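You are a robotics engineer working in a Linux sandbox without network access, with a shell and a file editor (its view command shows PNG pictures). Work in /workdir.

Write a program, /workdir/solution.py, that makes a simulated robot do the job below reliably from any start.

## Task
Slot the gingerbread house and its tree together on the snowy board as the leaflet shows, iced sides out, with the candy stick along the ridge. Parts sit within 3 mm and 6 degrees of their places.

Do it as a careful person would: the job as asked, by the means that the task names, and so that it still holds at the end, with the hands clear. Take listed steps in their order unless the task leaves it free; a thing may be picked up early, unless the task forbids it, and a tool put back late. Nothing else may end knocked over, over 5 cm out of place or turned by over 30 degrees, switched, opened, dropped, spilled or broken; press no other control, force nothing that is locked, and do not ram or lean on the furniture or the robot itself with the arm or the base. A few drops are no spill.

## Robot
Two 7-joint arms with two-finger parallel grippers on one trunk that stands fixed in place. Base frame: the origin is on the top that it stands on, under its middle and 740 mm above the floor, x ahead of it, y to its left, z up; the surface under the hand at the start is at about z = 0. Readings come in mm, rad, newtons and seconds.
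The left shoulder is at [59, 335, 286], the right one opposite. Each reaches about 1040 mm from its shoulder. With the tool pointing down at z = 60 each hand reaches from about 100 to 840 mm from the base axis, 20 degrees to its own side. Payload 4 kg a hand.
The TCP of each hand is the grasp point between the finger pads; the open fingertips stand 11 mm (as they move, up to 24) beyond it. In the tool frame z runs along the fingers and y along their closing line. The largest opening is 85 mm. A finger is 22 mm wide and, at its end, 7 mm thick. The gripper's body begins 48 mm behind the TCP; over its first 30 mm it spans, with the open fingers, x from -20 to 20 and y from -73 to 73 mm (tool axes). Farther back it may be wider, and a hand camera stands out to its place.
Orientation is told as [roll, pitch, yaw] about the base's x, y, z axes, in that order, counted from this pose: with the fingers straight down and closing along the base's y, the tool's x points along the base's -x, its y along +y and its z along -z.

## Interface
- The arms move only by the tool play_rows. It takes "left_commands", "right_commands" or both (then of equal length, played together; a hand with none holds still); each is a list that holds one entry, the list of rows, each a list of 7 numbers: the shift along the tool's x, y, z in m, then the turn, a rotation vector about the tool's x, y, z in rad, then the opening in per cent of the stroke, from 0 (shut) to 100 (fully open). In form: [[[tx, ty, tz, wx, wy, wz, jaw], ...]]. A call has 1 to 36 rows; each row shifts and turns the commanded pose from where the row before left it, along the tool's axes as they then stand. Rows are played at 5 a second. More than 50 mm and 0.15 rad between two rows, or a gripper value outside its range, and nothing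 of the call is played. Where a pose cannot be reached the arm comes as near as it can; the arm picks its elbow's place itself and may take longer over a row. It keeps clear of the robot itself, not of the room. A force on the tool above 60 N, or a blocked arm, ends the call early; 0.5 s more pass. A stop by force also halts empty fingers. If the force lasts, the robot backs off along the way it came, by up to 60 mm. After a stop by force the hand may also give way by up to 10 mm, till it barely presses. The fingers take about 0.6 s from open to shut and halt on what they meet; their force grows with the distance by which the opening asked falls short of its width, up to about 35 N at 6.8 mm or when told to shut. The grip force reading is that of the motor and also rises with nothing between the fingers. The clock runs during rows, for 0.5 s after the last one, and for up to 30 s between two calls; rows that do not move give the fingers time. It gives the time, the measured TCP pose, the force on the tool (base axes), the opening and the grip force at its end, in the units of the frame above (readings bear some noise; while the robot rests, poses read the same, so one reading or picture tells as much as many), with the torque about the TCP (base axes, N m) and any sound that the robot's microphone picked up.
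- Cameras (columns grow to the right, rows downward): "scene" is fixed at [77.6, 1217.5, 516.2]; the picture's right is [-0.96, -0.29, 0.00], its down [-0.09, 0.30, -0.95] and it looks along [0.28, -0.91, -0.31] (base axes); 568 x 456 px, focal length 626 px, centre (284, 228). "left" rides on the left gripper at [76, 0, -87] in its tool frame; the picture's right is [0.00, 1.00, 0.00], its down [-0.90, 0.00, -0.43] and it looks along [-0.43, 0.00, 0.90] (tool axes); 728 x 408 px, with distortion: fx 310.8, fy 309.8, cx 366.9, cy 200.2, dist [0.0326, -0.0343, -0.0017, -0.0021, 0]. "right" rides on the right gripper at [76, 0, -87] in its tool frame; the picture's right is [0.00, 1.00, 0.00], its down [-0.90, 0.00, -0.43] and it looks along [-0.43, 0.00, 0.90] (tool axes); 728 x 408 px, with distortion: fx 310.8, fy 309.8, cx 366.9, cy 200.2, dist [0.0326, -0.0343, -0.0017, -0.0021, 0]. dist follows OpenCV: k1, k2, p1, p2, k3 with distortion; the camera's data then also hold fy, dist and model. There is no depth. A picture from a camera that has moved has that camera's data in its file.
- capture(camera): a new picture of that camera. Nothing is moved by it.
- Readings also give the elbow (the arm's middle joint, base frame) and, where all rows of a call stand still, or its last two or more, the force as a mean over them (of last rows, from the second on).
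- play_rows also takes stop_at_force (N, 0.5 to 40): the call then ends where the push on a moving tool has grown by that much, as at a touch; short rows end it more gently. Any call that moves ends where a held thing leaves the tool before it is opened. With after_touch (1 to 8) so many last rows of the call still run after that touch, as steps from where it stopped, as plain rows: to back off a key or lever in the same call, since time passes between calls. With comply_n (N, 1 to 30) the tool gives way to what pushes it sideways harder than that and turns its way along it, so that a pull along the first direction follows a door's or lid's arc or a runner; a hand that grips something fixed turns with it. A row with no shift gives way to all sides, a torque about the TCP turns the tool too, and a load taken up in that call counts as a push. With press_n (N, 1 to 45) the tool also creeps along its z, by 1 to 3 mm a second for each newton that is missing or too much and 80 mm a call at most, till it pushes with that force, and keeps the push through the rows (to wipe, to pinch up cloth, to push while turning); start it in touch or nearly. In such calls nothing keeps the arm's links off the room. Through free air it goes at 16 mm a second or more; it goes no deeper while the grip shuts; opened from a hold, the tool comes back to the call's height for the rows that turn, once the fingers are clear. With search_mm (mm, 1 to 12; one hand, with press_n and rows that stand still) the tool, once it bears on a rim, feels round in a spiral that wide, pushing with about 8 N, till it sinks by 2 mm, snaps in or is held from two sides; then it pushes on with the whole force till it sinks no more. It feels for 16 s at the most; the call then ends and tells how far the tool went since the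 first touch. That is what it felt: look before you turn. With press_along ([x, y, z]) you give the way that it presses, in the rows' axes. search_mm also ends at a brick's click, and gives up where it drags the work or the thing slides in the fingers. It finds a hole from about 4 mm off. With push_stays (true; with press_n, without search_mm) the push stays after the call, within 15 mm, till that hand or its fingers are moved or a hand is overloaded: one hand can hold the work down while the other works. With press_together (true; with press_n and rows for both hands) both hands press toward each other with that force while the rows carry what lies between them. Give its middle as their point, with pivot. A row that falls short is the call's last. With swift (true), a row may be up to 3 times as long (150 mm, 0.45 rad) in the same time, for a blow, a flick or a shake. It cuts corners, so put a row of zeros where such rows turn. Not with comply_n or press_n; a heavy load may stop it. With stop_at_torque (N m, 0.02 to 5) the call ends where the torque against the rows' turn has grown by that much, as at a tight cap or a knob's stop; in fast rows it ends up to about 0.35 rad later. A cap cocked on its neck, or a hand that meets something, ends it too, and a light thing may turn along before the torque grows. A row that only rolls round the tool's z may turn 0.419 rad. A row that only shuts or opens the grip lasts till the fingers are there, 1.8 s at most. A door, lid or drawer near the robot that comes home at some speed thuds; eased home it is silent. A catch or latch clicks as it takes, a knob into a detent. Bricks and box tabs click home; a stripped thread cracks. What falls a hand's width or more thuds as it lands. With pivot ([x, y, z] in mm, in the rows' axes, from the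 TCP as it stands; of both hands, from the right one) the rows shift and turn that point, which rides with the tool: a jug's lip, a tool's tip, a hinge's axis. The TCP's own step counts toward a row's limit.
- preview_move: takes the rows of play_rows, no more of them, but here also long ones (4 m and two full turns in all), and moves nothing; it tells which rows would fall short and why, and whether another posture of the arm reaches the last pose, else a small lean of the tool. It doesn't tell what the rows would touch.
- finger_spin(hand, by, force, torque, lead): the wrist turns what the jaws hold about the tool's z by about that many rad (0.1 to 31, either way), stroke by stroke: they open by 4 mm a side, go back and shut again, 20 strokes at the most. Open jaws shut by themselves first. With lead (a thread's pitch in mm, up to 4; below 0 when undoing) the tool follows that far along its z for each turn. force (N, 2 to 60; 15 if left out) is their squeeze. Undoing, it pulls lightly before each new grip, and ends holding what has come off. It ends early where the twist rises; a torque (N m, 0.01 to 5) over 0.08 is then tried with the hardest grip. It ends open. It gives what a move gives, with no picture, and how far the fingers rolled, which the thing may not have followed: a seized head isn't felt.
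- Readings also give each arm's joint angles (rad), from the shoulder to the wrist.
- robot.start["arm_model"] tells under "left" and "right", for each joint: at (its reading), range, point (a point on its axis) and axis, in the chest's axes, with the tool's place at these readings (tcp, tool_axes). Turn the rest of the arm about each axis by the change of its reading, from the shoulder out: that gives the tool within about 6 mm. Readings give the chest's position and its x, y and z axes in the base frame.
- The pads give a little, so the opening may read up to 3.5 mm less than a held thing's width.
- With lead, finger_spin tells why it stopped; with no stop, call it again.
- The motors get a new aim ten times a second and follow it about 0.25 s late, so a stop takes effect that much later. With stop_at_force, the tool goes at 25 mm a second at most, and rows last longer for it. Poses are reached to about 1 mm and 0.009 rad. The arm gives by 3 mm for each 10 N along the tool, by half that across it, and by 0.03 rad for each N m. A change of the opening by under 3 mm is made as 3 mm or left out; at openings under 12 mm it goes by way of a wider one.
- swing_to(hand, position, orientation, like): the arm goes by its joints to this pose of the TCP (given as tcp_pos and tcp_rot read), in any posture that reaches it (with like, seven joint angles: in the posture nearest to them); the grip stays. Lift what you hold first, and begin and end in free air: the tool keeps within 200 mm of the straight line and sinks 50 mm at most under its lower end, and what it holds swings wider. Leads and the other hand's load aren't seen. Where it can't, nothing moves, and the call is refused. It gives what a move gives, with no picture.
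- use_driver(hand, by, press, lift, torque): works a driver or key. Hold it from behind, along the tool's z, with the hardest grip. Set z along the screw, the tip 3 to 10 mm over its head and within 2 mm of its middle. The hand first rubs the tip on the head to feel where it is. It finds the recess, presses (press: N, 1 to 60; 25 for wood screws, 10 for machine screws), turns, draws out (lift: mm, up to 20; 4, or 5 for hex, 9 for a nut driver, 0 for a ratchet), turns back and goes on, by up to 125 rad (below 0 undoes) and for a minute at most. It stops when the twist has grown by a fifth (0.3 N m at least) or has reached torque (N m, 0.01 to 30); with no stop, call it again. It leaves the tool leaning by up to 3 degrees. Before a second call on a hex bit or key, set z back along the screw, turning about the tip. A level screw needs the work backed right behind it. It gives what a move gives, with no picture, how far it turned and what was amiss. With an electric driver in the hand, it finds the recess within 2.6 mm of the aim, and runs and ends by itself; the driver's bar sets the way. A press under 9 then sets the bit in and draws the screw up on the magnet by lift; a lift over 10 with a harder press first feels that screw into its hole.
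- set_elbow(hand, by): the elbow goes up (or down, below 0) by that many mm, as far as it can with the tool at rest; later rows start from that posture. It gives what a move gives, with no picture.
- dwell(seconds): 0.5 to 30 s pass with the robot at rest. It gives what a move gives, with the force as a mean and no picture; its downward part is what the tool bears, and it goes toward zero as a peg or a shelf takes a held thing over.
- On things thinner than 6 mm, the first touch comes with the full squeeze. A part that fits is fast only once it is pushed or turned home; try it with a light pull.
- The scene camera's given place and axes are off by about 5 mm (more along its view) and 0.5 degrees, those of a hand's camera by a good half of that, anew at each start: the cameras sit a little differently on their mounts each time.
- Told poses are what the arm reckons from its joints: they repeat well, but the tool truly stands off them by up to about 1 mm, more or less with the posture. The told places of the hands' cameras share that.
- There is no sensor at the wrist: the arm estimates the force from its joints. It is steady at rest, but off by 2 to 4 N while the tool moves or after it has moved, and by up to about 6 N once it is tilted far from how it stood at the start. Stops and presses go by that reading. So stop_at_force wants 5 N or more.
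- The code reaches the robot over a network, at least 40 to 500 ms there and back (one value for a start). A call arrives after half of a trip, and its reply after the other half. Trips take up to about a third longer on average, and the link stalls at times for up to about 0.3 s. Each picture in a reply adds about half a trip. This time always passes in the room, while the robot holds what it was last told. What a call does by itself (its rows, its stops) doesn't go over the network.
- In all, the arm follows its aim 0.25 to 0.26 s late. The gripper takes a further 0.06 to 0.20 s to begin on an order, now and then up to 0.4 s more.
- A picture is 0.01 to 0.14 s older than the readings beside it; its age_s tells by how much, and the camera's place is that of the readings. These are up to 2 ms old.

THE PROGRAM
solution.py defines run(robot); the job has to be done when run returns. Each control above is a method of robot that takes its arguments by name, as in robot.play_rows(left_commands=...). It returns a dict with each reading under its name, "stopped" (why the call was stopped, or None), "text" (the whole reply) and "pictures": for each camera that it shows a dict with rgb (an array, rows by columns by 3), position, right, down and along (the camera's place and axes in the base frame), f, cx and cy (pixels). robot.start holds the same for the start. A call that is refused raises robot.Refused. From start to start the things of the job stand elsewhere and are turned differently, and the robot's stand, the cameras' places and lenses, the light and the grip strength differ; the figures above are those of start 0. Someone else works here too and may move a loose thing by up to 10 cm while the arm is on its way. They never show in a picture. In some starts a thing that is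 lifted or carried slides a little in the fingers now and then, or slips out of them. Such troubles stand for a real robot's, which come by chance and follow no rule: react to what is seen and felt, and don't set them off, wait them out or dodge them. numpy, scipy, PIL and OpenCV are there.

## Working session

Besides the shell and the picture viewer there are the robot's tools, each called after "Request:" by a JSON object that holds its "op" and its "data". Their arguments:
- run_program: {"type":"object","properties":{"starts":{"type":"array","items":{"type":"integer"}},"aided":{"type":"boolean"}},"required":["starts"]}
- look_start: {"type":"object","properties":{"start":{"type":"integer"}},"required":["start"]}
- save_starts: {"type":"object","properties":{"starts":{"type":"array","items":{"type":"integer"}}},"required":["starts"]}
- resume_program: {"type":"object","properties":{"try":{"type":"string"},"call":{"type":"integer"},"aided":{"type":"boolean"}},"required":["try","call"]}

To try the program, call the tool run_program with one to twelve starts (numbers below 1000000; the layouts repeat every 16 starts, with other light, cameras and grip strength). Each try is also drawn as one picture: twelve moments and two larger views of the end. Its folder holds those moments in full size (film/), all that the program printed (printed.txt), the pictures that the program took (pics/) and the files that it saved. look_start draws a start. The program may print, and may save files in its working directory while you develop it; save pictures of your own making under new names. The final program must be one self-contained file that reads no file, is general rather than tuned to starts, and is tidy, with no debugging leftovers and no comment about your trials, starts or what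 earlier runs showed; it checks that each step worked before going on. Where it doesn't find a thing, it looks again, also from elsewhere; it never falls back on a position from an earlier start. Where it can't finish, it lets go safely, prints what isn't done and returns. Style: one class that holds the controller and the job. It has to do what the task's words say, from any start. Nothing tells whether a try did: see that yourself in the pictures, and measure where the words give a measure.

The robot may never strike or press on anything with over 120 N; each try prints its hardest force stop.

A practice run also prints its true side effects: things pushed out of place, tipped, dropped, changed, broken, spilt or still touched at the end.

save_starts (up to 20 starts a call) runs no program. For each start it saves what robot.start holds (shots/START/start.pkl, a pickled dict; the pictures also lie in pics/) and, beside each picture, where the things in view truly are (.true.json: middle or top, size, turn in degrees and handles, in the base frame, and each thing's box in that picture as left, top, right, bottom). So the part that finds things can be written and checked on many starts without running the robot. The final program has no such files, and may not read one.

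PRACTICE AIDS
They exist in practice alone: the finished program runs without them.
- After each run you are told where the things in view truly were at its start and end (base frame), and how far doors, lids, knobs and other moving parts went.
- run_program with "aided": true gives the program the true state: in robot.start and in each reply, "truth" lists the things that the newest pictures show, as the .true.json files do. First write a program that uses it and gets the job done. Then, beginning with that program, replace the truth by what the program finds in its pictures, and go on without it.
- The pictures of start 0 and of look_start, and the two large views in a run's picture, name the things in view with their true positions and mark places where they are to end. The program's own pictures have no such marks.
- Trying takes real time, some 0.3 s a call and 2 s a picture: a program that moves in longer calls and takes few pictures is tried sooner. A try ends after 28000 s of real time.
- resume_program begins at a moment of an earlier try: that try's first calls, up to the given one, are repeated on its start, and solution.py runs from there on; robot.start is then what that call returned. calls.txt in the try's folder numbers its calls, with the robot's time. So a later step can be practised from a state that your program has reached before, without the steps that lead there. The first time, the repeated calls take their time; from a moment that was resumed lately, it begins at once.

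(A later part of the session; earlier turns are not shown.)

```bash
cd /workdir; cat src/e_class.py
```

```text
# ---------------------------------------------------------------------------------- the job

PARKED = {"left": (330, 560, OVER_ALL), "right": (330, -560, OVER_ALL)}
STATIONS = [(300, 0, 15), (520, 0, 5), (500, 100, 20), (330, 150, 15), (330, -150, 15), (500, -150, 10)]
GRIP_HEIGHT = {"wall": 52, "gable": 94, "short tree": 56, "tall tree": 90.5}     # of the TCP
OPENING = {"roof": 46.0, "candy": 28.0, **dict.fromkeys(PLATES, 30.0)}
WIDTH = {"roof": 21.4, "candy": 9.0, **dict.fromkeys(PLATES, THICK)}     # in the fingers
PINCHES = {"wall": (60.0, 74.0, 0, (22, 0, 30)), "gable": (81.4, 83.6, np.pi / 2, (0, 0, 19.5)),
           **dict.fromkeys(("short tree", "tall tree"), (60.0, 74.0, np.pi / 2, (0, 0, 7)))}
MEETING = shift(430, 0, 260)                 # where one hand passes a plate to the other
SQUEEZES = [(0.8, 2.0), (0.9, 2.0), (0.95, 1.6), (1.0, 1.2), (1.3, 1.2), (2.0, 1.2)]    # mm, and N that will do
CONTACTS = {"wall": (8,), "gable": (60, 30), "short tree": (8,), "tall tree": (64, 32),
            "roof": (12,), "candy": (4,)}    # how far short of home a part may first catch
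COMES_AFTER = {"gable": "wall", "roof": "gable", "candy": "roof", "tall tree": "short tree"}
SHUFFLES = {"roof": (Y, range(12, 6, -1)),   # to and fro at these heights, a part finds its pegs or stops
            **dict.fromkeys(("wall", "short tree", "tall tree"), (X, range(4, 0, -1)))}
IN_HAND = {"roof": [2, 1, 4, 0.03, 0.08, 0.02], "candy": [0.5, 0.5, 2, 0.01, 0.02, 0.02],
           **dict.fromkeys(PLATES, [0.8, 0.5, 3, 0.01, 0.015, 0.01])}
IN_PLACE = {"candy": [1, 0.1, 0.1, 1e-3, 1e-3, 1e-3],
            **dict.fromkeys(PLATES + ("roof",), [1.5, 1.5, 0.7, 0.03, 0.03, 0.02])}
NEAR_PLACE = [3, 3, 2, 0.05, 0.03, 0.03]
SEATS = {"wall": (58, 0, 0), "gable": (45, 0, 30), "short tree": (30, 0, 0), "tall tree": (30, 0, 0),
         "roof": (0, 40, 0), "candy": (40, 0, 0)}        # a part rests here and just opposite
LEEWAY = {"roof": (5, 4, 3.5), "candy": (2.5, 6, 6), **dict.fromkeys(PLATES, (4, 4, 2.5))}   # of these, as seen


def make_grip(kind, pose, cost):
    """A way to hold a part: the tool's pose in the part's frame, and a cost for being awkward."""
    return Record(pose=pose, cost=cost, width=WIDTH[kind], opening=OPENING[kind], slide=0)


def standard_grips(kind):
    if kind == "roof":
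        return [knob_grip(heading, lean * DEG) for heading in np.arange(12) * np.pi / 6 for lean in (0, -18, 18, -28, 28)]
    grips = []
    for heading in (0, np.pi):
        for lean in (0, -20 * DEG, 20 * DEG):
            if kind == "candy":
                holds = [(5 * abs(lean), TIP - under, cost) for under, cost in [(5.5, 0), (3, 20), (1, 60)]]
            else:
                holds = [(GRIP_HEIGHT[kind] - 12 + 10 * abs(lean), 12, 0)]
            for point, depth, cost in holds:
                pose = shift(z=point) @ turn(Z * heading) @ DOWN @ turn(Y * lean) @ shift(z=-depth)
                grips.append(make_grip(kind, pose, cost + abs(lean) * 40))
    return grips


def edge_grips(plate):
    """Holds on two edges of a plate that lies flat; the fingers slide into a gable's slots."""
    width, opening, heading, (x, _, z) = PINCHES[plate.kind]
    face = turn(Z * np.pi * (plate.pose[2, 1] > 0))
    return [Record(pose=face @ shift(along, 0, z) @ UPRIGHT @ turn(Z * (heading + way)) @ DOWN @ shift(z=2.5 - fingertip(width)),
                   cost=0, width=width, opening=opening, slide=36 * (plate.kind == "gable"))
            for along in {x, -x} for way in (0, np.pi)]


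def lies_flat(part):
    return part.kind in PLATES and abs(part.pose[2, 1]) > 0.5


def shoves(plate):
    """Ways to push a fallen plate, along the table or over: the way, and fingertip poses to begin at."""
    hull, middle = apply(plate.pose, HULLS[plate.kind]), middle_of(plate)
    for axis in plate.pose[:3, (0, 2) if lies_flat(plate) else (1,)].T:
        for way in unit(np.outer((1, -1), axis * [1, 1, 0])):
            along = (hull - middle) @ way
            spot = middle + way * (along.min() - 16)
            spot[2] = hull[along < along.min() + 6, 2].mean() - 1 if lies_flat(plate) else middle[2] + 10
            poses = tool_poses(np.array([np.r_[spot + TIP * Z, 0, 0, np.arctan2(way[1], way[0]) + k * np.pi / 2]
                                         for k in range(4)]))
            yield way, [Record(pose=inverse(plate.pose) @ pose, cost=0, opening=8.0) for pose in poses]


def knob_grip(heading, lean):
    """A hold on a roof's knob with as much of it on the pads as can be, so that the roof hangs firm."""
    corner = apply(DOWN @ turn(Y * lean), np.array([-11 * np.sign(lean), 0, TIP]))
    grip = shift(3 * np.sign(lean) - corner[0], 0, THICK + 1.3 - corner[2]) @ DOWN @ turn(Y * lean)
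    return make_grip("roof", turn(Z * heading) @ grip, 20 * abs(lean) + (1 + 10 * abs(lean)) * abs(np.cos(heading)))


def steered(part):
    """The pose in the hand by which a part is led home: a sagging roof gets its slope from the gables."""
    if part.kind != "roof":
        return part.in_hand
    knob, sag = shift(*apply(part.in_hand, 14 * Z)), rotation_vector(part.in_hand @ inverse(part.as_taken))[1]
    return knob @ turn(-Y * sag) @ inverse(knob) @ part.in_hand


def cheapest(plans):
    return min(plans, key=lambda plan: plan.cost, default=None)


class HouseBuilder:
    def __init__(self, robot):
        self.robot = robot
        self.now = robot.start
        self.arms = {hand: make_arm(robot.start, hand) for hand in HANDS}
        self.aim = {hand: self.tool(hand) for hand in HANDS}
        self.jaw = dict.fromkeys(HANDS, 100.0)
        self.told_mounts = {hand: inverse(self.tool(hand)) @ camera_pose(robot.start["pictures"][hand])
                            for hand in HANDS}
        self.mounts = dict(self.told_mounts)
        self.calibrated = set()
        self.parked = set()
        self.board = None
        self.parts = []
        self.held = None
        self.stands = {kind: [] for kind in PLACES}
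        self.upset = set()
        self.failures = dict.fromkeys(PLACES, 0)

    # ------------------------------------------------------------------------------ moving

    def tool(self, hand):
        rolled = turn(Rotation.from_euler("xyz", self.now[hand + "_tcp_rot"]).as_rotvec())
        return shift(*self.now[hand + "_tcp_pos"]) @ rolled @ DOWN

    def joints(self, hand):
        return np.array(self.now[hand + "_joint angles"])

    def rows(self, hand, steps):
        """Rows from the hand's aim through steps of (pose, opening or None, longest shift)."""
        rows = []
        for goal, opening, stride in steps:
            if opening is not None:
                self.jaw[hand] = min(100.0, opening / 0.85)
            start, whole = self.aim[hand], difference(self.aim[hand], goal)
            count = int(np.ceil(max(norm(whole[:3]) / stride, norm(whole[3:]) / ROW_TURN, 0.5)))
            for k in range(1, count + 1):
                pose = start @ offset(whole * k / count)
                row = difference(self.aim[hand], pose) * np.repeat([0.001, 1], 3)
                rows.append((np.round(row, 7).tolist() + [self.jaw[hand]], pose))
                self.aim[hand] = pose
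        return rows

    def play(self, steps, **options):
        """Plays the steps of one or both hands, and tells whether they ran to their end."""
        rows = {hand: self.rows(hand, steps[hand]) for hand in steps}
        length = max(map(len, rows.values()))
        for hand, own in rows.items():
            own += [([0.0] * 6 + [self.jaw[hand]], self.aim[hand])] * (length - len(own))
        for first in range(0, length, 36):
            commands = {hand + "_commands": [[row for row, _ in own[first:first + 36]]]
                        for hand, own in rows.items()}
            self.now = self.robot.play_rows(**commands, **options)
            if self.now["stopped"]:
                for hand in rows:
                    self.aim[hand] = self.tool(hand)
                return False
        arrived = True
        for hand in rows:
            miss = difference(self.aim[hand], self.tool(hand))
            near = norm(miss[:3]) < 4 and norm(miss[3:]) < 0.03
            if not (options and near):
                self.aim[hand] = self.aim[hand] @ offset(miss * (0.25 if near else 1))
            arrived &= near
        return arrived

    def ceiling(self, hand, poses):
        """The greatest height at which the arm still reaches each of these tool poses."""
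        shoulder = self.arms[hand].shoulder
        wrist = poses[..., :3, 3] - WRIST * poses[..., :3, 2] - shoulder
        return poses[..., 2, 3] - wrist[..., 2] + np.sqrt(np.maximum(REACH ** 2 - norm(wrist[..., :2]) ** 2, 0))

    def within_reach(self, hand, pose):
        """The pose, drawn in toward the shoulder if the arm would not reach it."""
        inward = unit((self.arms[hand].shoulder - pose[:3, 3]) * [1, 1, 0])
        poses = np.array([shift(*inward * step) @ pose for step in range(0, 400, 10)])
        return poses[np.argmax(self.ceiling(hand, poses) > pose[2, 3] + 5)]

    def strain(self, hand, joints, points, poses):
        """A cost for each posture: for joints near their ends, a low arm and the robot in the way."""
        arm = self.arms[hand]
        margin = np.minimum(joints - arm.limits[:, 0], arm.limits[:, 1] - joints)
        cost = (np.maximum(1 - margin / 0.3, 0) ** 2 * [10, 10, 10, 25, 10, 20, 6]).sum(1)
        cost += 8 * np.maximum(1 - abs(joints[:, 5]) / 0.3, 0)
        links = np.stack([points[:, 2], points[:, 3], (points[:, 3] + points[:, 5]) / 2], 1)
        cost += np.maximum(345 - points[:, 2, 2], 0) + np.maximum(345 - points[:, 3, 2], 0)
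        balls = np.array([(0, 0, -10, 30), (82, 0, -101, 26), (0, 0, -90, 60), (0, 0, -170, 60), (0, 0, -290, 52)])
        centres = np.concatenate([balls[:, :3] @ poses[:, :3, :3].transpose(0, 2, 1)
                                  + poses[:, None, :3, 3], links], 1)
        radii = np.r_[balls[:, 3], 48, 48, 48]
        other = OTHER[hand]
        foot = self.arms[other].shoulder * [1, 1, 0]
        rods = [(0 * Z, 100 * Z, 50), (100 * Z, np.array([-190, 0, 850]), 20),
                (foot, foot + 700 * Z, 55), (np.array(PARKED[other]), np.array(PARKED[other]) + WRIST * Z, 90)]
        gap = np.min([segment_distance(centres, a, b) - radii - r for a, b, r in rods], (0, 2))
        own = segment_distance(centres[:, :5], arm.shoulder * [1, 1, 0], arm.shoulder) - radii[:5] - 52
        return cost + (np.maximum(35 - np.minimum(gap, own.min(1)), 0) / 5) ** 2

    def rehearse(self, hand, paths, counts):
        """Costs (about seconds) of many paths of tool coordinates, so many steps to each leg."""
        joints = np.tile(self.joints(hand), (len(paths), 1))
        cost = np.zeros(len(paths))
        for leg, count in enumerate(counts):
            start, span = paths[:, leg], paths[:, leg + 1] - paths[:, leg]
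            cost += np.maximum(norm(span[:, :3]) / ROW_SHIFT, norm(span[:, 3:]) / ROW_TURN) / 5
            worst = np.zeros(len(paths))
            for k in range(1, count + 1):
                goals = tool_poses(start + span * k / count)
                joints, miss, points = follow(self.arms[hand], joints, goals, 4 if k == count else 2)
                worst = np.maximum(worst, self.strain(hand, joints, points, goals))
            cost += worst + 5000 * np.maximum(miss - 0.005, 0)
        return cost

    @staticmethod
    def windings(start, goal):
        """The goal's coordinates, for turning there from the start one way round or the other."""
        angles = wrap(goal[5] - start[5]) + np.array([0, -2 * np.pi, 2 * np.pi])
        return [np.r_[goal[:5], start[5] + angle] for angle in angles if abs(angle) < 7]

    def easiest(self, hand, tours):
        """Of several tours through as many tool poses, the one that is easiest on the arm."""
        paths, owners = [], []
        for tour in tours:
            own = [[tool_coordinates(self.aim[hand])]]
            for pose in tour:
                own = [path + [end] for path in own for end in self.windings(path[-1], tool_coordinates(pose))]
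            paths += own
            owners += [tour] * len(own)
        return owners[np.argmin(self.rehearse(hand, np.array(paths), [6] * len(tours[0])))]

    def things(self):
        return [thing for thing in [self.board] + self.parts if thing and thing is not self.held]

    def clear_heights(self, hand, poses):
        """For each tool pose, the height at which the hand and its load pass over what is there."""
        balls = hand_balls(self.jaw[hand] * 0.85)
        if self.held:
            rim = apply(self.held.in_hand, SHAPES[self.held.kind][0].edges[::4, 0])
            balls = np.vstack([balls, np.c_[rim, np.zeros(len(rim))]])
        reach = balls[:, :3] @ poses[:, :3, :3].transpose(0, 2, 1)
        spots = reach[..., :2] + poses[:, None, :2, 3]
        ground = np.full(spots.shape[:2], 24.0)
        for thing in self.things():
            hull = apply(thing.pose, HULLS[thing.kind])
            middle, size, angle = cv2.minAreaRect(hull[:, :2].astype(np.float32))
            local = abs((spots - middle) @ turn(Z * angle * DEG)[:2, :2]) - np.array(size) / 2
            over = norm(np.maximum(local, 0)) < balls[:, 3] + 22
            ground[over] = np.maximum(ground[over], hull[:, 2].max())
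        return (ground + balls[:, 3] - reach[..., 2]).max(1) + 14

    def route(self, hand, goal, height=0.0):
        """Steps that take the hand to a pose, over all that stands between."""
        first = tool_coordinates(self.aim[hand])
        ends = self.windings(first, tool_coordinates(goal))
        last = ends[np.argmin(self.rehearse(hand, np.array([[first, end] for end in ends]), [10]))]
        span = last - first
        count = int(max(norm(span[:2]) / ROW_SHIFT, norm(span[3:]) / ROW_TURN)) + 1
        fine = tool_poses(first + span * np.linspace(0, 1, 3 * count + 1)[:, None])
        need = np.maximum(self.clear_heights(hand, fine), np.minimum(height, self.ceiling(hand, fine)))
        need = np.maximum(need, np.minimum(fine[:, 2, 3], self.ceiling(hand, fine)))
        need = np.minimum(np.maximum.accumulate(need), np.maximum.accumulate(need[::-1])[::-1])
        need = np.maximum(need, np.maximum(np.r_[need[1:], 0], np.r_[0, need[:-1]]) - 8)
        poses = [at_height(pose, z) for pose, z in zip(fine[::3], need[::3])]
        if need[0] < first[2] + 10:
            poses = poses[1:]
        if need[-1] < last[2] + 10:
            poses = poses[:-1]
        return [(pose, None, ROW_SHIFT + 1.5) for pose in poses + [goal]]

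    def travel(self, hand, goal, opening=None):
        """Moves through free air; tells whether the hand got there."""
        steps = self.route(hand, goal, OVER_ALL * (hand in self.parked))
        self.parked.discard(hand)
        steps[0] = (steps[0][0], opening, steps[0][2])
        if self.play({hand: steps}):
            return True
        return not self.now["stopped"] and self.play({hand: [(goal, None, ROW_SHIFT)]})

    def parking(self, hand):
        """The steps to the hand's place of rest, where it keeps its heading relative to the arm."""
        shoulder, here = self.arms[hand].shoulder, tool_coordinates(self.aim[hand])
        bearings = [np.arctan2(*(np.array(spot[:2]) - shoulder[:2])[::-1]) for spot in (here, PARKED[hand])]
        heading = here[5] + wrap(bearings[1] - bearings[0])
        return self.route(hand, tool_poses(np.r_[PARKED[hand], 0, 0, heading]), height=OVER_ALL)

    def make_way_for(self, hand):
        other = OTHER[hand]
        if other not in self.parked:
            self.play({other: self.parking(other)})
            self.parked.add(other)

    def unwind(self, hand, goal):
        """Swings an arm that would reach a pose badly, high up, into an easy posture over it."""
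        arm, here = self.arms[hand], tool_coordinates(self.aim[hand])
        direct = np.array([[here, self.windings(here, tool_coordinates(goal))[0]]])
        joints = self.joints(hand)
        if self.rehearse(hand, direct, [10])[0] < 14 and (joints[1] > 0 or abs(joints[0]) < 1.5):
            return
        top = min(OVER_ALL + 60, self.ceiling(hand, self.aim[hand]))
        self.play({hand: [(at_height(self.aim[hand], max(top, here[2])), None, ROW_SHIFT)]})
        goal = at_height(goal, OVER_ALL + 60)
        seeds = np.array([(base, 0.3, 0, 1.6, 0, 1.3, roll) for base in (-2, -1, 0, 1, 2) for roll in (-2, 0, 2)])
        goals = np.tile(goal, (len(seeds), 1, 1))
        joints, miss, points = follow(arm, seeds, goals, 30)
        cost = self.strain(hand, joints, points, goals) + 5000 * miss + 10 * abs(joints[:, 2])
        try:
            self.now = self.robot.swing_to(
                hand=hand, position=goal[:3, 3].tolist(),
                orientation=Rotation.from_matrix((goal @ DOWN)[:3, :3]).as_euler("xyz").tolist(),
                like=np.clip(joints[np.argmin(cost)], *arm.limits.T).tolist())
        except self.robot.Refused:
            return
        self.aim[hand] = self.tool(hand)

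    # ------------------------------------------------------------------------------ planning

    def gap(self, points, part):
        """How far points lie from the empty holders and from all things but one."""
        shapes = [(SHAPES[thing.kind][:2], thing.pose) for thing in self.besides(part)]
        shapes += [(HOLDERS[kind], pose @ shift(z=-TRAY)) for kind in PLATES for pose in self.stands[kind]]
        return np.min([distance_to(shape, pose, points) for shape, pose in shapes
                       if norm(pose[:3, 3] - points[0]) < 300] + [np.full(len(points), 99)], 0)

    def hand_gap(self, pose, opening, part):
        """The least distance of the hand, at this pose, from the ground and from all but this part."""
        balls = hand_balls(opening)
        centres = apply(pose, balls[:, :3])
        ground = min(apply(part.pose, HULLS[part.kind])[:, 2].min(), SNOW) + 2 if part.kind == "candy" else 0
        return (np.minimum(self.gap(centres, part), centres[:, 2] - ground) - balls[:, 3]).min()

    def nominal(self, kind, place):
        return self.board.pose @ PLACES[kind][place]

    def open_places(self, kind):
        taken = [part.place for part in self.parts if part.kind == kind]
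        return [index for index in range(len(PLACES[kind])) if index not in taken]

    def plans(self, hand, part, grips, targets):
        """For each target that it can be done for, the easiest way for a hand to take a part there."""
        here, plans, paths = tool_coordinates(self.aim[hand]), [], []
        for grip in grips:
            for target in targets:
                pick, put = part.pose @ grip.pose, target.pose @ grip.pose
                if all(self.ceiling(hand, pose) > pose[2, 3] for pose in (pick, put)):
                    cost = grip.cost + target.cost + 6 * (hand in self.parked) + 5 * (part.kind == "roof" and put[2, 0] < 0)
                    for there in self.windings(here, tool_coordinates(pick)):
                        for home in self.windings(there, tool_coordinates(put)):
                            up = [np.r_[spot[:2], spot[2] + 100, spot[3:]] for spot in (there, home)]
                            paths.append([here, up[0], there, up[0], up[1], home])
                            plans.append(altered(target, hand=hand, part=part, grip=grip, ends=(pick, put), cost=cost))
        for plan, cost in zip(plans, self.rehearse(hand, np.array(paths), [6, 1, 1, 6, 1]) if plans else []):
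            plan.cost += cost
        best = {}
        for plan in sorted(plans, key=lambda plan: plan.cost):
            if plan.place not in best and plan.cost < 400 and min(
                    self.hand_gap(pose, plan.grip.opening, part) for pose in plan.ends) > -1.5:
                best[plan.place] = plan
        return list(best.values())

    def targets(self, kind):
        return [Record(action=self.fetch, place=place, way=way, pose=self.nominal(kind, place) @ way, cost=0)
                for place in self.open_places(kind) for way in EITHER_WAY[kind]]

    def direct_plan(self, parts):
        """The easiest way to take one of these parts to a place, minding the part after it."""
        plans = [plan for hand in HANDS for part in parts
                 for plan in self.plans(hand, part, standard_grips(part.kind), self.targets(part.kind))]

        def with_next(plan):
            rest = [other.cost for other in plans if other.part is not plan.part and other.place != plan.place]
            return plan.cost + 0.95 * min(rest, default=500)

        return min(plans, key=with_next, default=None)

    def relay_plan(self, plate):
        """The easiest way to take a flat plate by its edges and hold it out to the other hand."""
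        face, plans = turn(Z * np.pi * (plate.pose[2, 1] < 0)), []
        for hand, side in zip(HANDS, (0, np.pi)):
            pose = MEETING @ turn(Z * side) @ turn(X * np.pi / 4) @ face @ shift(*-MIDDLE[plate.kind])
            plans += self.plans(hand, plate, edge_grips(plate), [Record(action=self.relay, place=None, pose=pose, cost=0)])
        return cheapest(plans)

    def shove_plan(self, plate):
        """The easiest way to push a fallen plate, best to where it can be taken by its edges."""
        lay, plans = plate.pose, []
        rim = apply(lay, SHAPES[plate.kind][0].edges[::4, 0])
        for way, touches in list(shoves(plate)):
            targets = []
            for length in (25, 45, 65):
                if self.gap(rim + way * length, plate).min() < -2.5:
                    break
                plate.pose = shift(*way * length) @ lay
                cost = 100 * (lies_flat(plate) and not self.relay_plan(plate)) - length / 20
                targets.append(Record(action=self.shove, place=None, pose=plate.pose, cost=cost))
            plate.pose = lay
            plans += [plan for hand in HANDS for plan in self.plans(hand, plate, touches, targets)]
        return cheapest(plans)

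    def choose(self, kind):
        """A plan for a loose part of this kind; one that has fallen goes first, as it may be in the way."""
        fallen = [part for part in self.loose(kind) if part.spread is not AS_IT_CAME]
        plan = self.direct_plan(fallen)
        for part in fallen:
            if not plan and lies_flat(part) and not part.hemmed_in:
                plan = self.relay_plan(part)
            if not plan and kind in PLATES:
                plan = self.shove_plan(part)
        return plan or self.direct_plan(self.loose(kind))
```

```bash
cd /workdir; cat src/f_job.py
```

```text
    # ------------------------------------------------------------------------------ looking

    def wait(self, seconds=0.5):
        self.now = self.robot.dwell(seconds=seconds)

    def look(self, *hands):
        """New views from these hands, once they are at rest."""
        self.wait()
        return [make_view(self.robot.capture(camera=hand)["pictures"][hand], hand, self.tool(hand),
                          self.mounts[hand], self.now[hand + "_opening"]) for hand in hands]

    def placed(self, kind=None):
        return [part for part in self.parts if part.place is not None and kind in (None, part.kind)]

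    def loose(self, kind=None):
        return [part for part in self.parts if part.place is None and kind in (None, part.kind)]

    def board_at(self, views, pose, spread):
        """The board fitted to the views from a pose on, with the mounts of cameras not yet calibrated."""
        move = pose @ inverse(self.board.pose)
        others = [altered(part, pose=move @ part.pose) for part in self.placed()] + [self.held] * bool(self.held)
        board = altered(self.board, pose=pose)
        mounts = {view.hand: self.mounts[view.hand] for view in views if view.hand not in self.calibrated}
        fit(views, board, spread, others, (5, 3) if spread is UNMOVED else (10, 5, 3, 3), mounts)
        return board, mounts

    def follow_board(self, views):
        """Updates the pose of the board with all that stands on it; tells whether the views show it."""
        before = self.board.pose
        board, mounts = self.board_at(views, before, UNMOVED if len(views) == 1 else ON_TABLE)
        if board.support < 0.85:
            bar = max(0.8, board.support + 0.15)
            for pose in [before] + guesses("board", views, [self.held] * bool(self.held), fallen=False):
                pose = on_table(pose) @ turn(Z * np.pi * (pose[:3, 0] @ before[:3, 0] < 0))
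                other, own_mounts = self.board_at(views, pose, ON_TABLE)
                if other.shown > 120 and other.support > bar and norm((other.pose - before)[:3, 3]) < 140:
                    board, mounts, bar = other, own_mounts, other.support
        if not is_seen(board):
            return False
        self.mounts.update(mounts)
        self.board.pose, self.board.support = on_table(board.pose), board.support
        for part in self.placed():
            part.pose = self.board.pose @ inverse(before) @ part.pose
        for view in views:
            view.pose = view.tool @ self.mounts[view.hand]
        return True

    def besides(self, part):
        return [other for other in self.things() if other is not part]

    def take_stock(self, views, thorough=False):
        """Checks the loose parts against the views and seeks the rest; tells whether all is known."""
        if self.board is None:
            for board in find(["board"], views, []):
                board.pose = on_table(board.pose)
                if right_way_round(views, board, []):
                    self.board = board
        if self.board is None:
            return False
        self.follow_board(views)
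        for part in self.loose():
            probe = altered(part)
            if measure(views, probe, part.spread, self.besides(part)):
                part.pose = probe.pose
            elif probe.shown > 60:
                self.forget(part, upset=part.spread is not AS_IT_CAME)
        self.parts += find([kind for kind in self.missing() if kind not in self.upset], views, self.things())
        if self.upset or thorough:
            self.parts += find(self.missing(), views, self.things(), fallen=True)
        for part in self.loose():
            part.facing_known = part.facing_known or right_way_round(views, part, self.besides(part))
            for place in self.open_places(part.kind):
                if part.facing_known and self.is_home(part, place):
                    self.settle(part, place)
        self.upset &= set(self.missing())
        return not self.missing() and all(part.facing_known for part in self.parts)

    def is_home(self, part, place):
        """Whether a part rests on its seats at a place, upright and the right way round."""
        seats = np.array([SEATS[part.kind]]) * [(1, 1, 1), (-1, -1, 1)]
        for way in EITHER_WAY[part.kind]:
            miss = inverse(self.nominal(part.kind, place) @ way) @ part.pose
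            upright = part.kind == "candy" or miss[2, 2] > np.cos(6 * DEG)
            if upright and (abs(apply(miss, seats) - seats) < LEEWAY[part.kind]).all():
                return True
        return False

    def settle(self, part, place):
        part.place, part.pose, part.spread = place, self.nominal(part.kind, place), NEAR_PLACE

    def sits(self, views, part):
        """Whether the views show a placed part where it belongs."""
        probe = altered(part)
        seen = measure(views, probe, IN_PLACE[part.kind], self.besides(part), (6, 3, 3))
        part.support = probe.support
        return seen and self.is_home(probe, part.place)

    def inspect(self, views, part):
        """Judges a placed part: one that is seen off its place counts as loose, one that is gone is forgotten."""
        if self.sits(views, part):
            return
        probe = altered(part)
        if measure(views, probe, NEAR_PLACE, self.besides(part)):
            if not self.is_home(probe, part.place):
                part.pose, part.place = probe.pose, None
        elif probe.shown > 60 and max(part.support, probe.support) < 0.3:
            self.forget(part, upset=True)

    def forget(self, part, upset):
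        self.parts = [other for other in self.parts if other is not part]
        if upset:
            self.upset.add(part.kind)

    def missing(self):
        return [kind for kind in PLACES
                for _ in PLACES[kind][sum(part.kind == kind for part in self.parts):]]

    def survey(self):
        """Looks over the table, from as many stations as it takes to know where everything is."""
        views = []
        for count, (x, y, lean) in enumerate(STATIONS, 1):
            steps = {}
            for hand in sorted(HANDS, key=lambda hand: hand in self.parked):
                spot = shift(x, y + (200 if hand == "left" else -200), OVER_ALL)
                poses = [[spot @ turn(Z * heading) @ turn(Y * lean * DEG) @ DOWN] for heading in (0, -0.4, 0.4)]
                goal = self.easiest(hand, poses)[0]
                if count == 1:
                    self.unwind(hand, goal)
                steps[hand] = self.route(hand, goal, height=OVER_ALL)
                steps[hand][-1] = (goal, 85.0, ROW_SHIFT + 1.5)
                if self.parked and hand not in self.parked:
                    self.play({hand: steps.pop(hand)})
            self.play(steps)
            self.parked.clear()
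            views += self.look(*HANDS)
            if count > 1 and self.take_stock(views, thorough=count > 3):
                return

    def look_round(self, hand, spot, heights=(195, 240, 195)):
        """Views of a spot of the table from several sides, one from each of these heights."""
        tours = []
        for first in np.arange(8) * np.pi / 4:
            for step in (85 * DEG, -85 * DEG):
                poses = tool_poses(np.array([np.r_[spot[:2], 0, 0, 0, first + k * step] for k in range(len(heights))]))
                levels = np.maximum(heights, self.clear_heights(hand, poses))
                tours.append([self.within_reach(hand, at_height(pose, z)) for pose, z in zip(poses, levels)])
        views = []
        for pose in self.easiest(hand, tours):
            self.travel(hand, pose, None if self.held else 85.0)
            views += self.look(hand)
        return views

    def calibrate(self, hand):
        """Learns from the board how the hand's camera sits."""
        if hand not in self.calibrated:
            self.make_way_for(hand)
            self.mounts[hand] = self.told_mounts[hand]
            views = self.look_round(hand, self.board.pose[:, 3], (240, 100, 240, 100))
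            if self.follow_board(views) and (self.placed() or right_way_round(views, self.board, [])):
                self.calibrated.add(hand)
        return hand in self.calibrated

    # ------------------------------------------------------------------------------ taking

    def hover(self, hand, pose, height):
        """The pose backed off along the fingers to that height, or as far as the arm reaches."""
        backs = np.linspace(max(height - pose[2, 3], 0) / max(-pose[2, 2], 0.6), 0, 20)
        poses = np.array([pose @ shift(z=-back) for back in backs])
        return poses[np.argmax(self.ceiling(hand, poses) > poses[:, 2, 3])]

    def close_in(self, hand, part, grip):
        """Comes down over a part, and measures it from several sides on the way."""
        heights, opening = apply(part.pose, HULLS[part.kind])[:, 2], grip.opening
        high = self.hover(hand, part.pose @ grip.pose, max(195, heights.max() + 78))
        fallen = part.spread is not AS_IT_CAME
        sides = [self.within_reach(hand, high @ turn(Z * angle) @ shift(45 * fallen)) for angle in (-0.9, 0.9)]
        tours = [sides, sides[::-1]] if fallen else [[side] for side in sides]
        views, probe, others = [], altered(part), self.besides(part)
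        for pose in self.easiest(hand, [tour + [high] for tour in tours])[:-1]:
            self.travel(hand, pose, opening)
            views += self.look(hand)
        if not measure(views, probe, part.spread, others) or norm(middle_of(probe) - middle_of(part)) > 14:
            return False
        part.pose = probe.pose
        self.travel(hand, self.hover(hand, part.pose @ grip.pose, max(heights.max() + TIP + 14, 85)))
        last = self.look(hand)
        if not measure(views + last, part, part.spread, others, (6, 3, 3)):
            return False
        probe.pose = part.pose
        part.facing_known = right_way_round(views + last, part, others) or part.facing_known
        if not part.facing_known or part.pose[:3, 1] @ probe.pose[:3, 1] < 0:
            return False
        fit(last, probe, [0.01] * 3 + [1e-4] * 3, others, (3,))
        return probe.shown < 30 or probe.support > 0.35

    def squeeze(self, hand, grip):
        """Shuts the fingers a little farther each time till they feel a part: a hard grip dents it."""
        here, width = self.aim[hand], grip.width
        for under, enough in SQUEEZES:
            self.play({hand: [(here, min(width + 4, grip.opening), 5), (here, width - under, 5), (here, None, 5)]})
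            if self.now[hand + "_opening"] > width + 1 or self.now[hand + "_grip_force"] < enough:
                self.wait()
            if self.now[hand + "_grip_force"] >= enough:
                return self.now[hand + "_opening"] < width + 2.5
        return False

    def holds(self, hand):
        return self.now[hand + "_grip_force"] > 0.9

    def let_go(self, hand, opening):
        """Opens the fingers where they are, and draws them back."""
        here, self.held = self.aim[hand], None
        self.play({hand: [(here, opening, 5), (here, None, 5)]})
        for _ in range(4):
            if self.now[hand + "_opening"] > opening - 3:
                break
            self.wait()
        self.play({hand: [(here @ shift(z=-30), None, 15), (shift(z=20) @ here @ shift(z=-45), None, 30)]})

    def take(self, plan):
        hand, part, grip = plan.hand, plan.part, plan.grip
        if not self.close_in(hand, part, grip):
            return False
        if part.spread is AS_IT_CAME:
            self.stands[part.kind].append(part.pose)
        steps = [(part.pose @ grip.pose, None, 5)]
        if grip.slide:                           # a wiggle finds the slots, and the last push squares the plate up
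            start = part.pose @ shift(z=-grip.slide) @ grip.pose
            steps = [(shift(z=20) @ start, None, 10), (start, None, 3)]
            steps += [(part.pose @ shift(1.5 * np.sin(z * np.pi / 10), 0, z) @ grip.pose, None, 2.1)
                      for z in range(-grip.slide, 11)[::2]]
            part.pose = part.pose @ shift(z=10)
        self.play({hand: steps}, stop_at_force=8)
        if norm(difference(steps[-1][0], self.tool(hand))[:3]) > 4 + grip.slide / 4 or not self.squeeze(hand, grip):
            self.let_go(hand, grip.opening)
            return False
        part.in_hand = inverse(grip.pose) if grip.slide else inverse(self.tool(hand)) @ part.pose
        part.in_hand[1, 3] -= apply(part.in_hand, apply(grip.pose, 15 * Z))[1]
        part.as_taken, self.held = part.in_hand, part
        return True

    def fetch(self, plan):
        return self.take(plan) and self.put(plan)

    def relay(self, plan):
        """Lifts a flat plate by its edges and passes it to the other hand, which puts it in place."""
        giver, part = plan.hand, plan.part
        part.hemmed_in = True
        if not self.take(plan):
            return False
        lay = part.pose
        self.play({giver: [(shift(z=30) @ self.aim[giver], None, 6)]})
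        if self.holds(giver):
            self.travel(giver, plan.pose @ inverse(part.in_hand))
        grips = [altered(grip, pose=shift(-plan.grip.pose[0, 3]) @ grip.pose)
                 for grip in standard_grips(part.kind) if not grip.cost]
        for _ in range(3):
            self.held = part
            if not self.look_at_load(giver):
                self.held, part.pose = None, lay
                return False
            self.held = None
            onward = cheapest(self.plans(OTHER[giver], part, grips, self.targets(part.kind)))
            if onward and self.take(onward):
                self.let_go(giver, plan.grip.opening)
                self.make_way_for(onward.hand)
                self.held = part
                return self.put(onward)
        self.make_way_for(giver)
        self.held = part
        self.put_back(plan, lay)
        return False

    def shove(self, plan):
        """Pushes a flat plate into the open, or lays down one that stands on a side edge."""
        hand, (start, end) = plan.hand, plan.ends
        self.travel(hand, shift(z=25) @ start, plan.grip.opening)
        self.play({hand: [(start, None, 3), (end, None, 5)]}, stop_at_force=6)
        self.play({hand: [(shift(z=40) @ self.aim[hand], None, 20)]})
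        self.forget(plan.part, upset=True)
        return False

    # ------------------------------------------------------------------------------ putting

    def look_at_load(self, hand):
        """New views, with the held part measured in them; none if the part is gone."""
        part, views = self.held, self.look(hand)
        tool, tries = self.tool(hand), []
        for slide in (0,) if part.kind in PLATES else (0, 4, 8):
            tries.append(Record(kind=part.kind, pose=shift(z=-slide) @ tool @ part.as_taken))
            fit(views, tries[-1], IN_HAND[part.kind])
            tries[-1].support -= slide / 200
        best = max(tries, key=lambda one: one.support)
        part.support = best.support
        if best.support > 0.3:
            if part.kind == "candy":
                read_ends(views, best)
            part.in_hand = inverse(tool) @ best.pose
        part.pose = tool @ part.in_hand
        return views if best.support > 0.6 or self.holds(hand) else []

    def home(self, plan):
        return self.nominal(plan.part.kind, plan.place) @ plan.way

    def draw_out(self, hand):
        """Lifts the held part a little, straight out of where it stands."""
        way = self.held.pose[:3, 2] if self.held.pose[2, 2] > 0.7 else Z
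        self.play({hand: [(shift(*way * 22) @ self.aim[hand], None, 11)]})

    def bring(self, plan, must_see_board):
        """Carries the held part to just short of its place, watching it and the board."""
        hand, part = plan.hand, plan.part
        top = max([apply(other.pose, HULLS[other.kind])[:, 2].max() for other in self.placed()], default=0)
        for over in (True, False):
            home = self.home(plan)
            goal = home @ shift(z=CONTACTS[part.kind][0] + 13)
            if over:
                goal = shift(z=max(top + 14 - apply(goal, HULLS[part.kind])[:, 2].min(), 25)) @ goal
            self.travel(hand, goal @ inverse(steered(part)))
            seen = [] if self.now["stopped"] else self.look_at_load(hand)
            if not seen or not (self.follow_board(seen) or not (over and must_see_board)):
                return False
            if norm(difference(home, self.home(plan))[:3]) > 4:
                return False
        return True

    def slot_in(self, plan, aside):
        """Slides the held part home, slowly where it may catch, and stops when it meets a push."""
        hand, part = plan.hand, plan.part
        contacts, home, end = CONTACTS[part.kind], self.home(plan), -2.0
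        if part.kind == "candy":                 # the fingertips under it would meet the roofs
            end = max(-apply(inverse(part.in_hand), np.array([(-11, 0, TIP), (11, 0, TIP)]))[:, 2].min() - 1, 0)

        way, levels = SHUFFLES.get(part.kind, (X, ()))
        legs = [(short, 1.4 * (-1) ** short, 1.6) for short in levels]
        legs += [(contacts[0] + 10, 0, 5)] * 2 + [(5 if part.kind in SHUFFLES else 3, 0, 5), (end, 0, 2)]
        for contact in contacts:
            legs += [(contact + 3, 0, 5), (max(contact - 3, end), 0, 3)]
        self.play({hand: [(home @ shift(*Z * short + Y * aside + way * swing) @ inverse(steered(part)), None, stride)
                          for short, swing, stride in sorted(legs, reverse=True) if short >= end]}, stop_at_force=7)
        views = self.look_at_load(hand)
        if not views:
            return False
        self.follow_board(views)
        miss = inverse(self.home(plan)) @ part.pose
        short = miss[2, 3] + abs(miss[2, :2] @ SEATS[part.kind][:2]) * (part.kind == "roof")
        return norm(miss[:2, 3]) < 5 and short < {"roof": 4.5, "candy": end + 6}.get(part.kind, 7)

    def put(self, plan):
        """Brings the held part to its place, in several attempts if need be, and lets it go there."""
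        hand, part = plan.hand, plan.part
        for attempt, aside in enumerate((0, 0, 1.7, -1.7, 0)):
            self.draw_out(hand)
            board_known = attempt > 0 and self.follow_board(self.look_round(hand, self.board.pose[:, 3]))
            if self.holds(hand) and self.bring(plan, not board_known) and self.slot_in(plan, aside):
                break
            if not self.holds(hand):
                return False
        else:
            self.put_back(plan, ([self.home(plan)] + self.stands[part.kind])[-1])
            return False
        self.let_go(hand, plan.grip.opening)
        self.settle(part, plan.place)
        return self.check(hand, part)

    def put_back(self, plan, pose):
        """Sets the held part down where it has stood before."""
        hand, part = plan.hand, plan.part
        self.draw_out(hand)
        down = pose @ inverse(part.in_hand)
        self.travel(hand, shift(z=25) @ down)
        self.play({hand: [(down, None, 3)]}, stop_at_force=7)
        part.pose = self.tool(hand) @ part.in_hand
        self.let_go(hand, plan.grip.opening)

    def check(self, hand, part):
        """Looks at a part just placed from the side, and from all round unless it plainly sits."""
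        middle = middle_of(part)
        heading = np.arctan2(part.pose[1, 0], part.pose[0, 0])
        sides = [[tool_poses(np.r_[middle[:2], 175, 0, 0, heading + angle]) @ shift({"roof": 0, "candy": -45}.get(part.kind, 50))]
                 for angle in (-1.3, 1.3, np.pi - 1.3, np.pi + 1.3)]
        self.travel(hand, self.within_reach(hand, self.easiest(hand, sides)[0]), 60.0)
        views = self.look(hand)
        if not (self.follow_board(views) and self.sits(views, part)):
            self.review(hand, middle, [part])
        return any(other is part for other in self.placed())

    def review(self, hand, spot, parts):
        """Looks round a spot, and judges those of these placed parts that are near; tells whether all is known."""
        views = self.look_round(hand, spot)
        self.take_stock(views)
        if self.follow_board(views):
            for part in parts:
                if norm(middle_of(part)[:2] - spot[:2]) < 150:
                    self.inspect(views, part)
        return not self.missing() or self.take_stock(views)

    def uppermost(self):
        """The placed parts that no other part has come on top of."""
        covered = [COMES_AFTER.get(part.kind) for part in self.placed()]
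        return [part for part in self.placed() if part.kind not in covered]

    # ------------------------------------------------------------------------------ the whole

    def next_plan(self):
        for kind in PLACES:
            ready = kind not in COMES_AFTER or not self.open_places(COMES_AFTER[kind])
            plan = ready and self.open_places(kind) and self.failures[kind] < 8 and self.choose(kind)
            if plan:
                return plan
        return None

    def undone(self):
        return [kind for kind in PLACES for _ in self.open_places(kind)]

    def carry_out(self, plan):
        """Acts on a plan; if its part is not in place after that, finds out how things stand."""
        part = plan.part
        ready = all(self.calibrate(hand) for hand in [OTHER[plan.hand]] * (plan.action == self.relay) + [plan.hand])
        self.make_way_for(plan.hand)
        done = ready and plan.action(plan)
        if self.held:                            # it has slipped out of the fingers
            self.held = None
            self.forget(part, upset=True)
        if not done:
            self.failures[part.kind] += 1
            hand = self.working_hand()
            if not self.review(hand, self.aim[hand][:3, 3], self.uppermost()):
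                self.survey()

    def working_hand(self):
        """The hand that is nearer to the board, with the other one out of its way."""
        hand = min(HANDS, key=lambda hand: (hand in self.parked, norm((self.aim[hand] - self.board.pose)[:2, 3])))
        self.make_way_for(hand)
        return hand

    def build(self):
        self.survey()
        for _ in range(2):
            while self.board and (plan := self.next_plan()):
                self.carry_out(plan)
            if not self.undone():
                self.review(self.working_hand(), self.board.pose[:3, 3], self.uppermost())
            if not self.undone():
                break
            self.survey()
        for hand in HANDS:
            self.make_way_for(hand)
        print("Not in place: " + ", ".join(self.undone()) if self.undone() else "The house and its tree are built.")


def run(robot):
    HouseBuilder(robot).build()
```

```bash
cd /workdir; cat dev/show.py; cat dev/logged.py; ls runs/027_start44 runs/027_start44/film | head -60; sed -n 160,200p runs/027_start44/calls.txt | cut -c1-200
```

```text
# show.py run call[:x0,y0,x1,y1[:scale]] ... [-m]  -> /tmp/v.png ; -m draws the model as it was believed
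import sys,pickle,cv2,numpy as np
sys.path.insert(0,'/workdir/dev')
from data import load,true_things,shots
import os
S=load('a_head','b_shapes','c_vision','c_search','d_arm','e_class',*[f[:-3] for f in sorted(os.listdir('/workdir/src')) if f[0]>'e' and f.endswith('.py')])
np.set_printoptions(precision=2,suppress=True,linewidth=170)
def logs(r): return pickle.load(open(f'/workdir/runs/{r}/log.pkl','rb'))
def V(l,mount=None):
    p=dict(l['pic']); p['rgb']=cv2.imdecode(p['rgb'],1)
    v=S.make_view(p,l['hand'],l['tool'],l['mount'] if mount is None else mount,l['opening']); v.rgb=p['rgb']; return v
def things(l):
    T=[S.Record(**t) for t in l['things']]
    if l['held']: h=S.Record(**l['held']); h.pose=l['tool']@h.in_hand; T.append(h)
    return T
def draw(v,things,scale=2,crop=None,gain=1):
    im=cv2.resize(v.rgb,None,fx=scale,fy=scale,interpolation=cv2.INTER_CUBIC)
    im=(255*(im/255.)**(1/gain)).astype(np.uint8)
    for t in things:
        e=S.visible_edges(v,t,[o for o in things if o is not t])
        if not len(e): continue
        p=(S.project(v,S.apply(t.pose,e[:,:3]))[0]+.5)*scale-.5
        for q,k in zip(p,e[:,9]): cv2.circle(im,tuple((q*16).round().astype(int).tolist()),14,{1:(0,255,255),0:(255,255,0),-1:(0,0,255)}[int(k)],-1,cv2.LINE_AA,4)
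    if crop: im=im[crop[1]*scale:crop[3]*scale,crop[0]*scale:crop[2]*scale]
    return im
def sheet(ims,cols=2,name='/tmp/v.png'):
    h=max(i.shape[0] for i in ims); w=max(i.shape[1] for i in ims)
    ims=[np.pad(i,((0,h-i.shape[0]),(0,w-i.shape[1]),(0,0))) for i in ims]; cols=min(cols,len(ims))
    ims+=[ims[0]*0]*(-len(ims)%cols)
    cv2.imwrite(name,np.vstack([np.hstack(ims[i:i+cols]) for i in range(0,len(ims),cols)])[...,::-1])
if __name__=='__main__':
    ims=[]
    for a in sys.argv[1:]:
        if '_start' in a: L=logs(a); continue
        if a=='-m': continue
        a=a.split(':'); l=[l for l in L if l['call']<=int(a[0])][-1]
        ims.append(draw(V(l),things(l) if '-m' in sys.argv else [],int(a[2]) if len(a)>2 else 1,list(map(int,a[1].split(','))) if len(a)>1 else None,1.3))
    sheet(ims)


# ---- development only: logs pictures, and compares with the truth when there is one
import pickle, time, sys, traceback
NAMES={'snowy cake board':'board','gingerbread side wall':'wall','gingerbread gable':'gable','gingerbread roof':'roof','short biscuit tree':'short tree','tall biscuit tree':'tall tree','candy stick':'candy'}
LOG=[]; OUT=[]
def note(*a): OUT.append(' '.join(map(str,a)))
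def r1(v): return np.round(v,1).tolist()
class Spy:
    def __init__(s,robot): s.r=robot; s.start=robot.start; s.Refused=robot.Refused; s.truth=[]; s.n=0; s.pics={}
    def __getattr__(s,name):
        def call(**kw):
            r=getattr(s.r,name)(**kw); s.n+=name!='preview_move'
            if name=='capture': s.pics[kw['camera']]=(r['pictures'][kw['camera']],r.get('truth',[]),s.n)
            else:
                extra=[l for l in r['text'].split('\n') if ':' not in l or any(w in l for w in ('sound','short','reach','thud'))]
                if r['stopped'] or extra: note('   !',s.n,r['t'],r['stopped'],str(extra)[:300])
            return r
        return call
class Logged(HouseBuilder):
    def look(self,*hands):
        views=super().look(*hands); tag=sys._getframe(1).f_code.co_name
        if tag=='look_at_load': tag=sys._getframe(3).f_code.co_name
        for v in views:
            p,truth,n=self.robot.pics[v.hand]; q=dict(p); q['rgb']=cv2.imencode('.png',p['rgb'])[1]
            LOG.append(dict(tag=tag,call=n,hand=v.hand,pic=q,truth=truth,tool=v.tool,opening=self.now[v.hand+'_opening'],t=self.now['t'],mount=self.mounts[v.hand].copy(),
                            held=self.held and dict(vars(self.held)),things=[dict(vars(t)) for t in self.things()]))
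        self.truth=[t for v in views for t in self.robot.pics[v.hand][1]]
        return views
    def err(self,part):
        T=[t for t in self.truth if NAMES.get(t['name'])==part.kind]
        s=f"{part.kind} s{getattr(part,'support',0):.2f}"
        if not T: return s
        m=middle_of(part)+4*Z*(part.kind=='board'); t=min(T,key=lambda t:norm(m-t['centre']))
        return s+f" err{r1(part.pose[:3,:3].T@(m-t['centre']))} tilt{t['tilt']}"
    def off(self,part,place):
        return r1(min((difference(self.nominal(part.kind,place)@w@shift(*MIDDLE[part.kind]),part.pose@shift(*MIDDLE[part.kind]))*[1,1,1,57,57,57] for w in EITHER_WAY[part.kind]),key=norm))
def traced(name,after):
    def method(self,*a,**k):
        r=getattr(HouseBuilder,name)(self,*a,**k)
        try: note(self.robot.n,round(self.now['t'],1),name,r if isinstance(r,(bool,np.bool_)) else '',after(self,r,*a))
        except Exception as e: note(name,'log error',repr(e))
        return r
    if hasattr(HouseBuilder,name): setattr(Logged,name,method)
traced('take_stock',lambda s,r,*a:'; '.join(s.err(p)+'F'*(getattr(p,'spread',0) is ANY_WAY) for p in s.things() if getattr(p,'place',None) is None)+f' missing {s.missing()}')
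traced('calibrate',lambda s,r,h:f"{h} {r1(s.mounts[h][:3,3])} {s.err(s.board)}" if sum(' calibrate True '+h in l for l in OUT)==0 else '')
traced('next_plan',lambda s,r:r and f"{r.part.kind} {r.hand} place {r.place} cost {r.cost:.0f} grip {r1(tool_coordinates(r.grip.pose)*[1,1,1,57,57,57])}")
traced('close_in',lambda s,r,h,p,*a:s.err(p))
traced('squeeze',lambda s,r,h,*a:f"{s.now[h+'_opening']} {s.now[h+'_grip_force']}N")
traced('look_at_load',lambda s,r,h:f"{s.err(s.held)} moved{r1(difference(s.held.as_taken,s.held.in_hand)*[1,1,1,57,57,57])} o{s.now[h+'_opening']}")
traced('bring',lambda s,r,p,*a:s.err(s.board))
traced('slot_in',lambda s,r,p,*a:f"off{s.off(p.part,p.place)} f{s.now[p.hand+'_ft_force']}")
traced('check',lambda s,r,h,p:s.err(p)+f" place {p.place} off{min((s.off(p,i) for i in range(len(PLACES[p.kind]))),key=norm)}")
def run(robot):
    b=Logged(Spy(robot))
    try: b.build()
    except Exception: print(traceback.format_exc()[-900:])
    finally:
        pickle.dump(LOG,open('log.pkl','wb')); open('trace.txt','w').write('\n'.join(OUT)+'\n')
traced('relay',lambda s,r,p:''); traced('shove',lambda s,r,p:r1((p.ends[1]-p.ends[0])[:3,3]))
traced('take',lambda s,r,p:f"{p.hand} {p.part.kind} f{s.now[p.hand+'_ft_force']}")
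runs/027_start44:
calls.txt
film
film.png
log.pkl
pics
printed.txt
solution.py
trace.txt

runs/027_start44/film:
00_0s.png
01_27s.png
02_52s.png
03_73s.png
04_98s.png
05_123s.png
06_170s.png
07_216s.png
08_268s.png
09_334s.png
10_419s.png
11_496s.png
160 294.6 s play_rows
161 296.0 s dwell
162 296.5 s capture
163 299.1 s play_rows
164 300.5 s dwell
165 301.0 s capture
166 304.0 s play_rows
167 305.8 s play_rows
168 307.3 s play_rows
169 309.2 s play_rows
170 310.8 s play_rows
171 312.3 s dwell
172 312.7 s capture
173 316.1 s play_rows
174 317.6 s dwell
175 318.0 s capture
176 321.4 s play_rows
177 322.9 s dwell
178 323.3 s capture
179 326.8 s play_rows
180 328.3 s dwell
181 328.7 s capture
182 332.5 s play_rows
183 334.0 s dwell
184 334.4 s capture
185 337.4 s play_rows
186 338.8 s dwell
187 339.3 s capture
188 342.8 s play_rows
189 344.1 s play_rows
190 346.0 s play_rows
191 348.2 s play_rows
192 349.6 s dwell
193 350.1 s capture
194 353.5 s play_rows
195 354.9 s dwell
196 355.4 s capture
197 358.8 s play_rows
198 360.2 s dwell
199 360.6 s capture
200 365.7 s play_rows
```

```bash
cd /workdir; python3 dev/show.py -m 027_start44 165 172 175 178 184 187 193 196; cat runs/027_start44/printed.txt | tail -30
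```

```text
Not in place: candy
```

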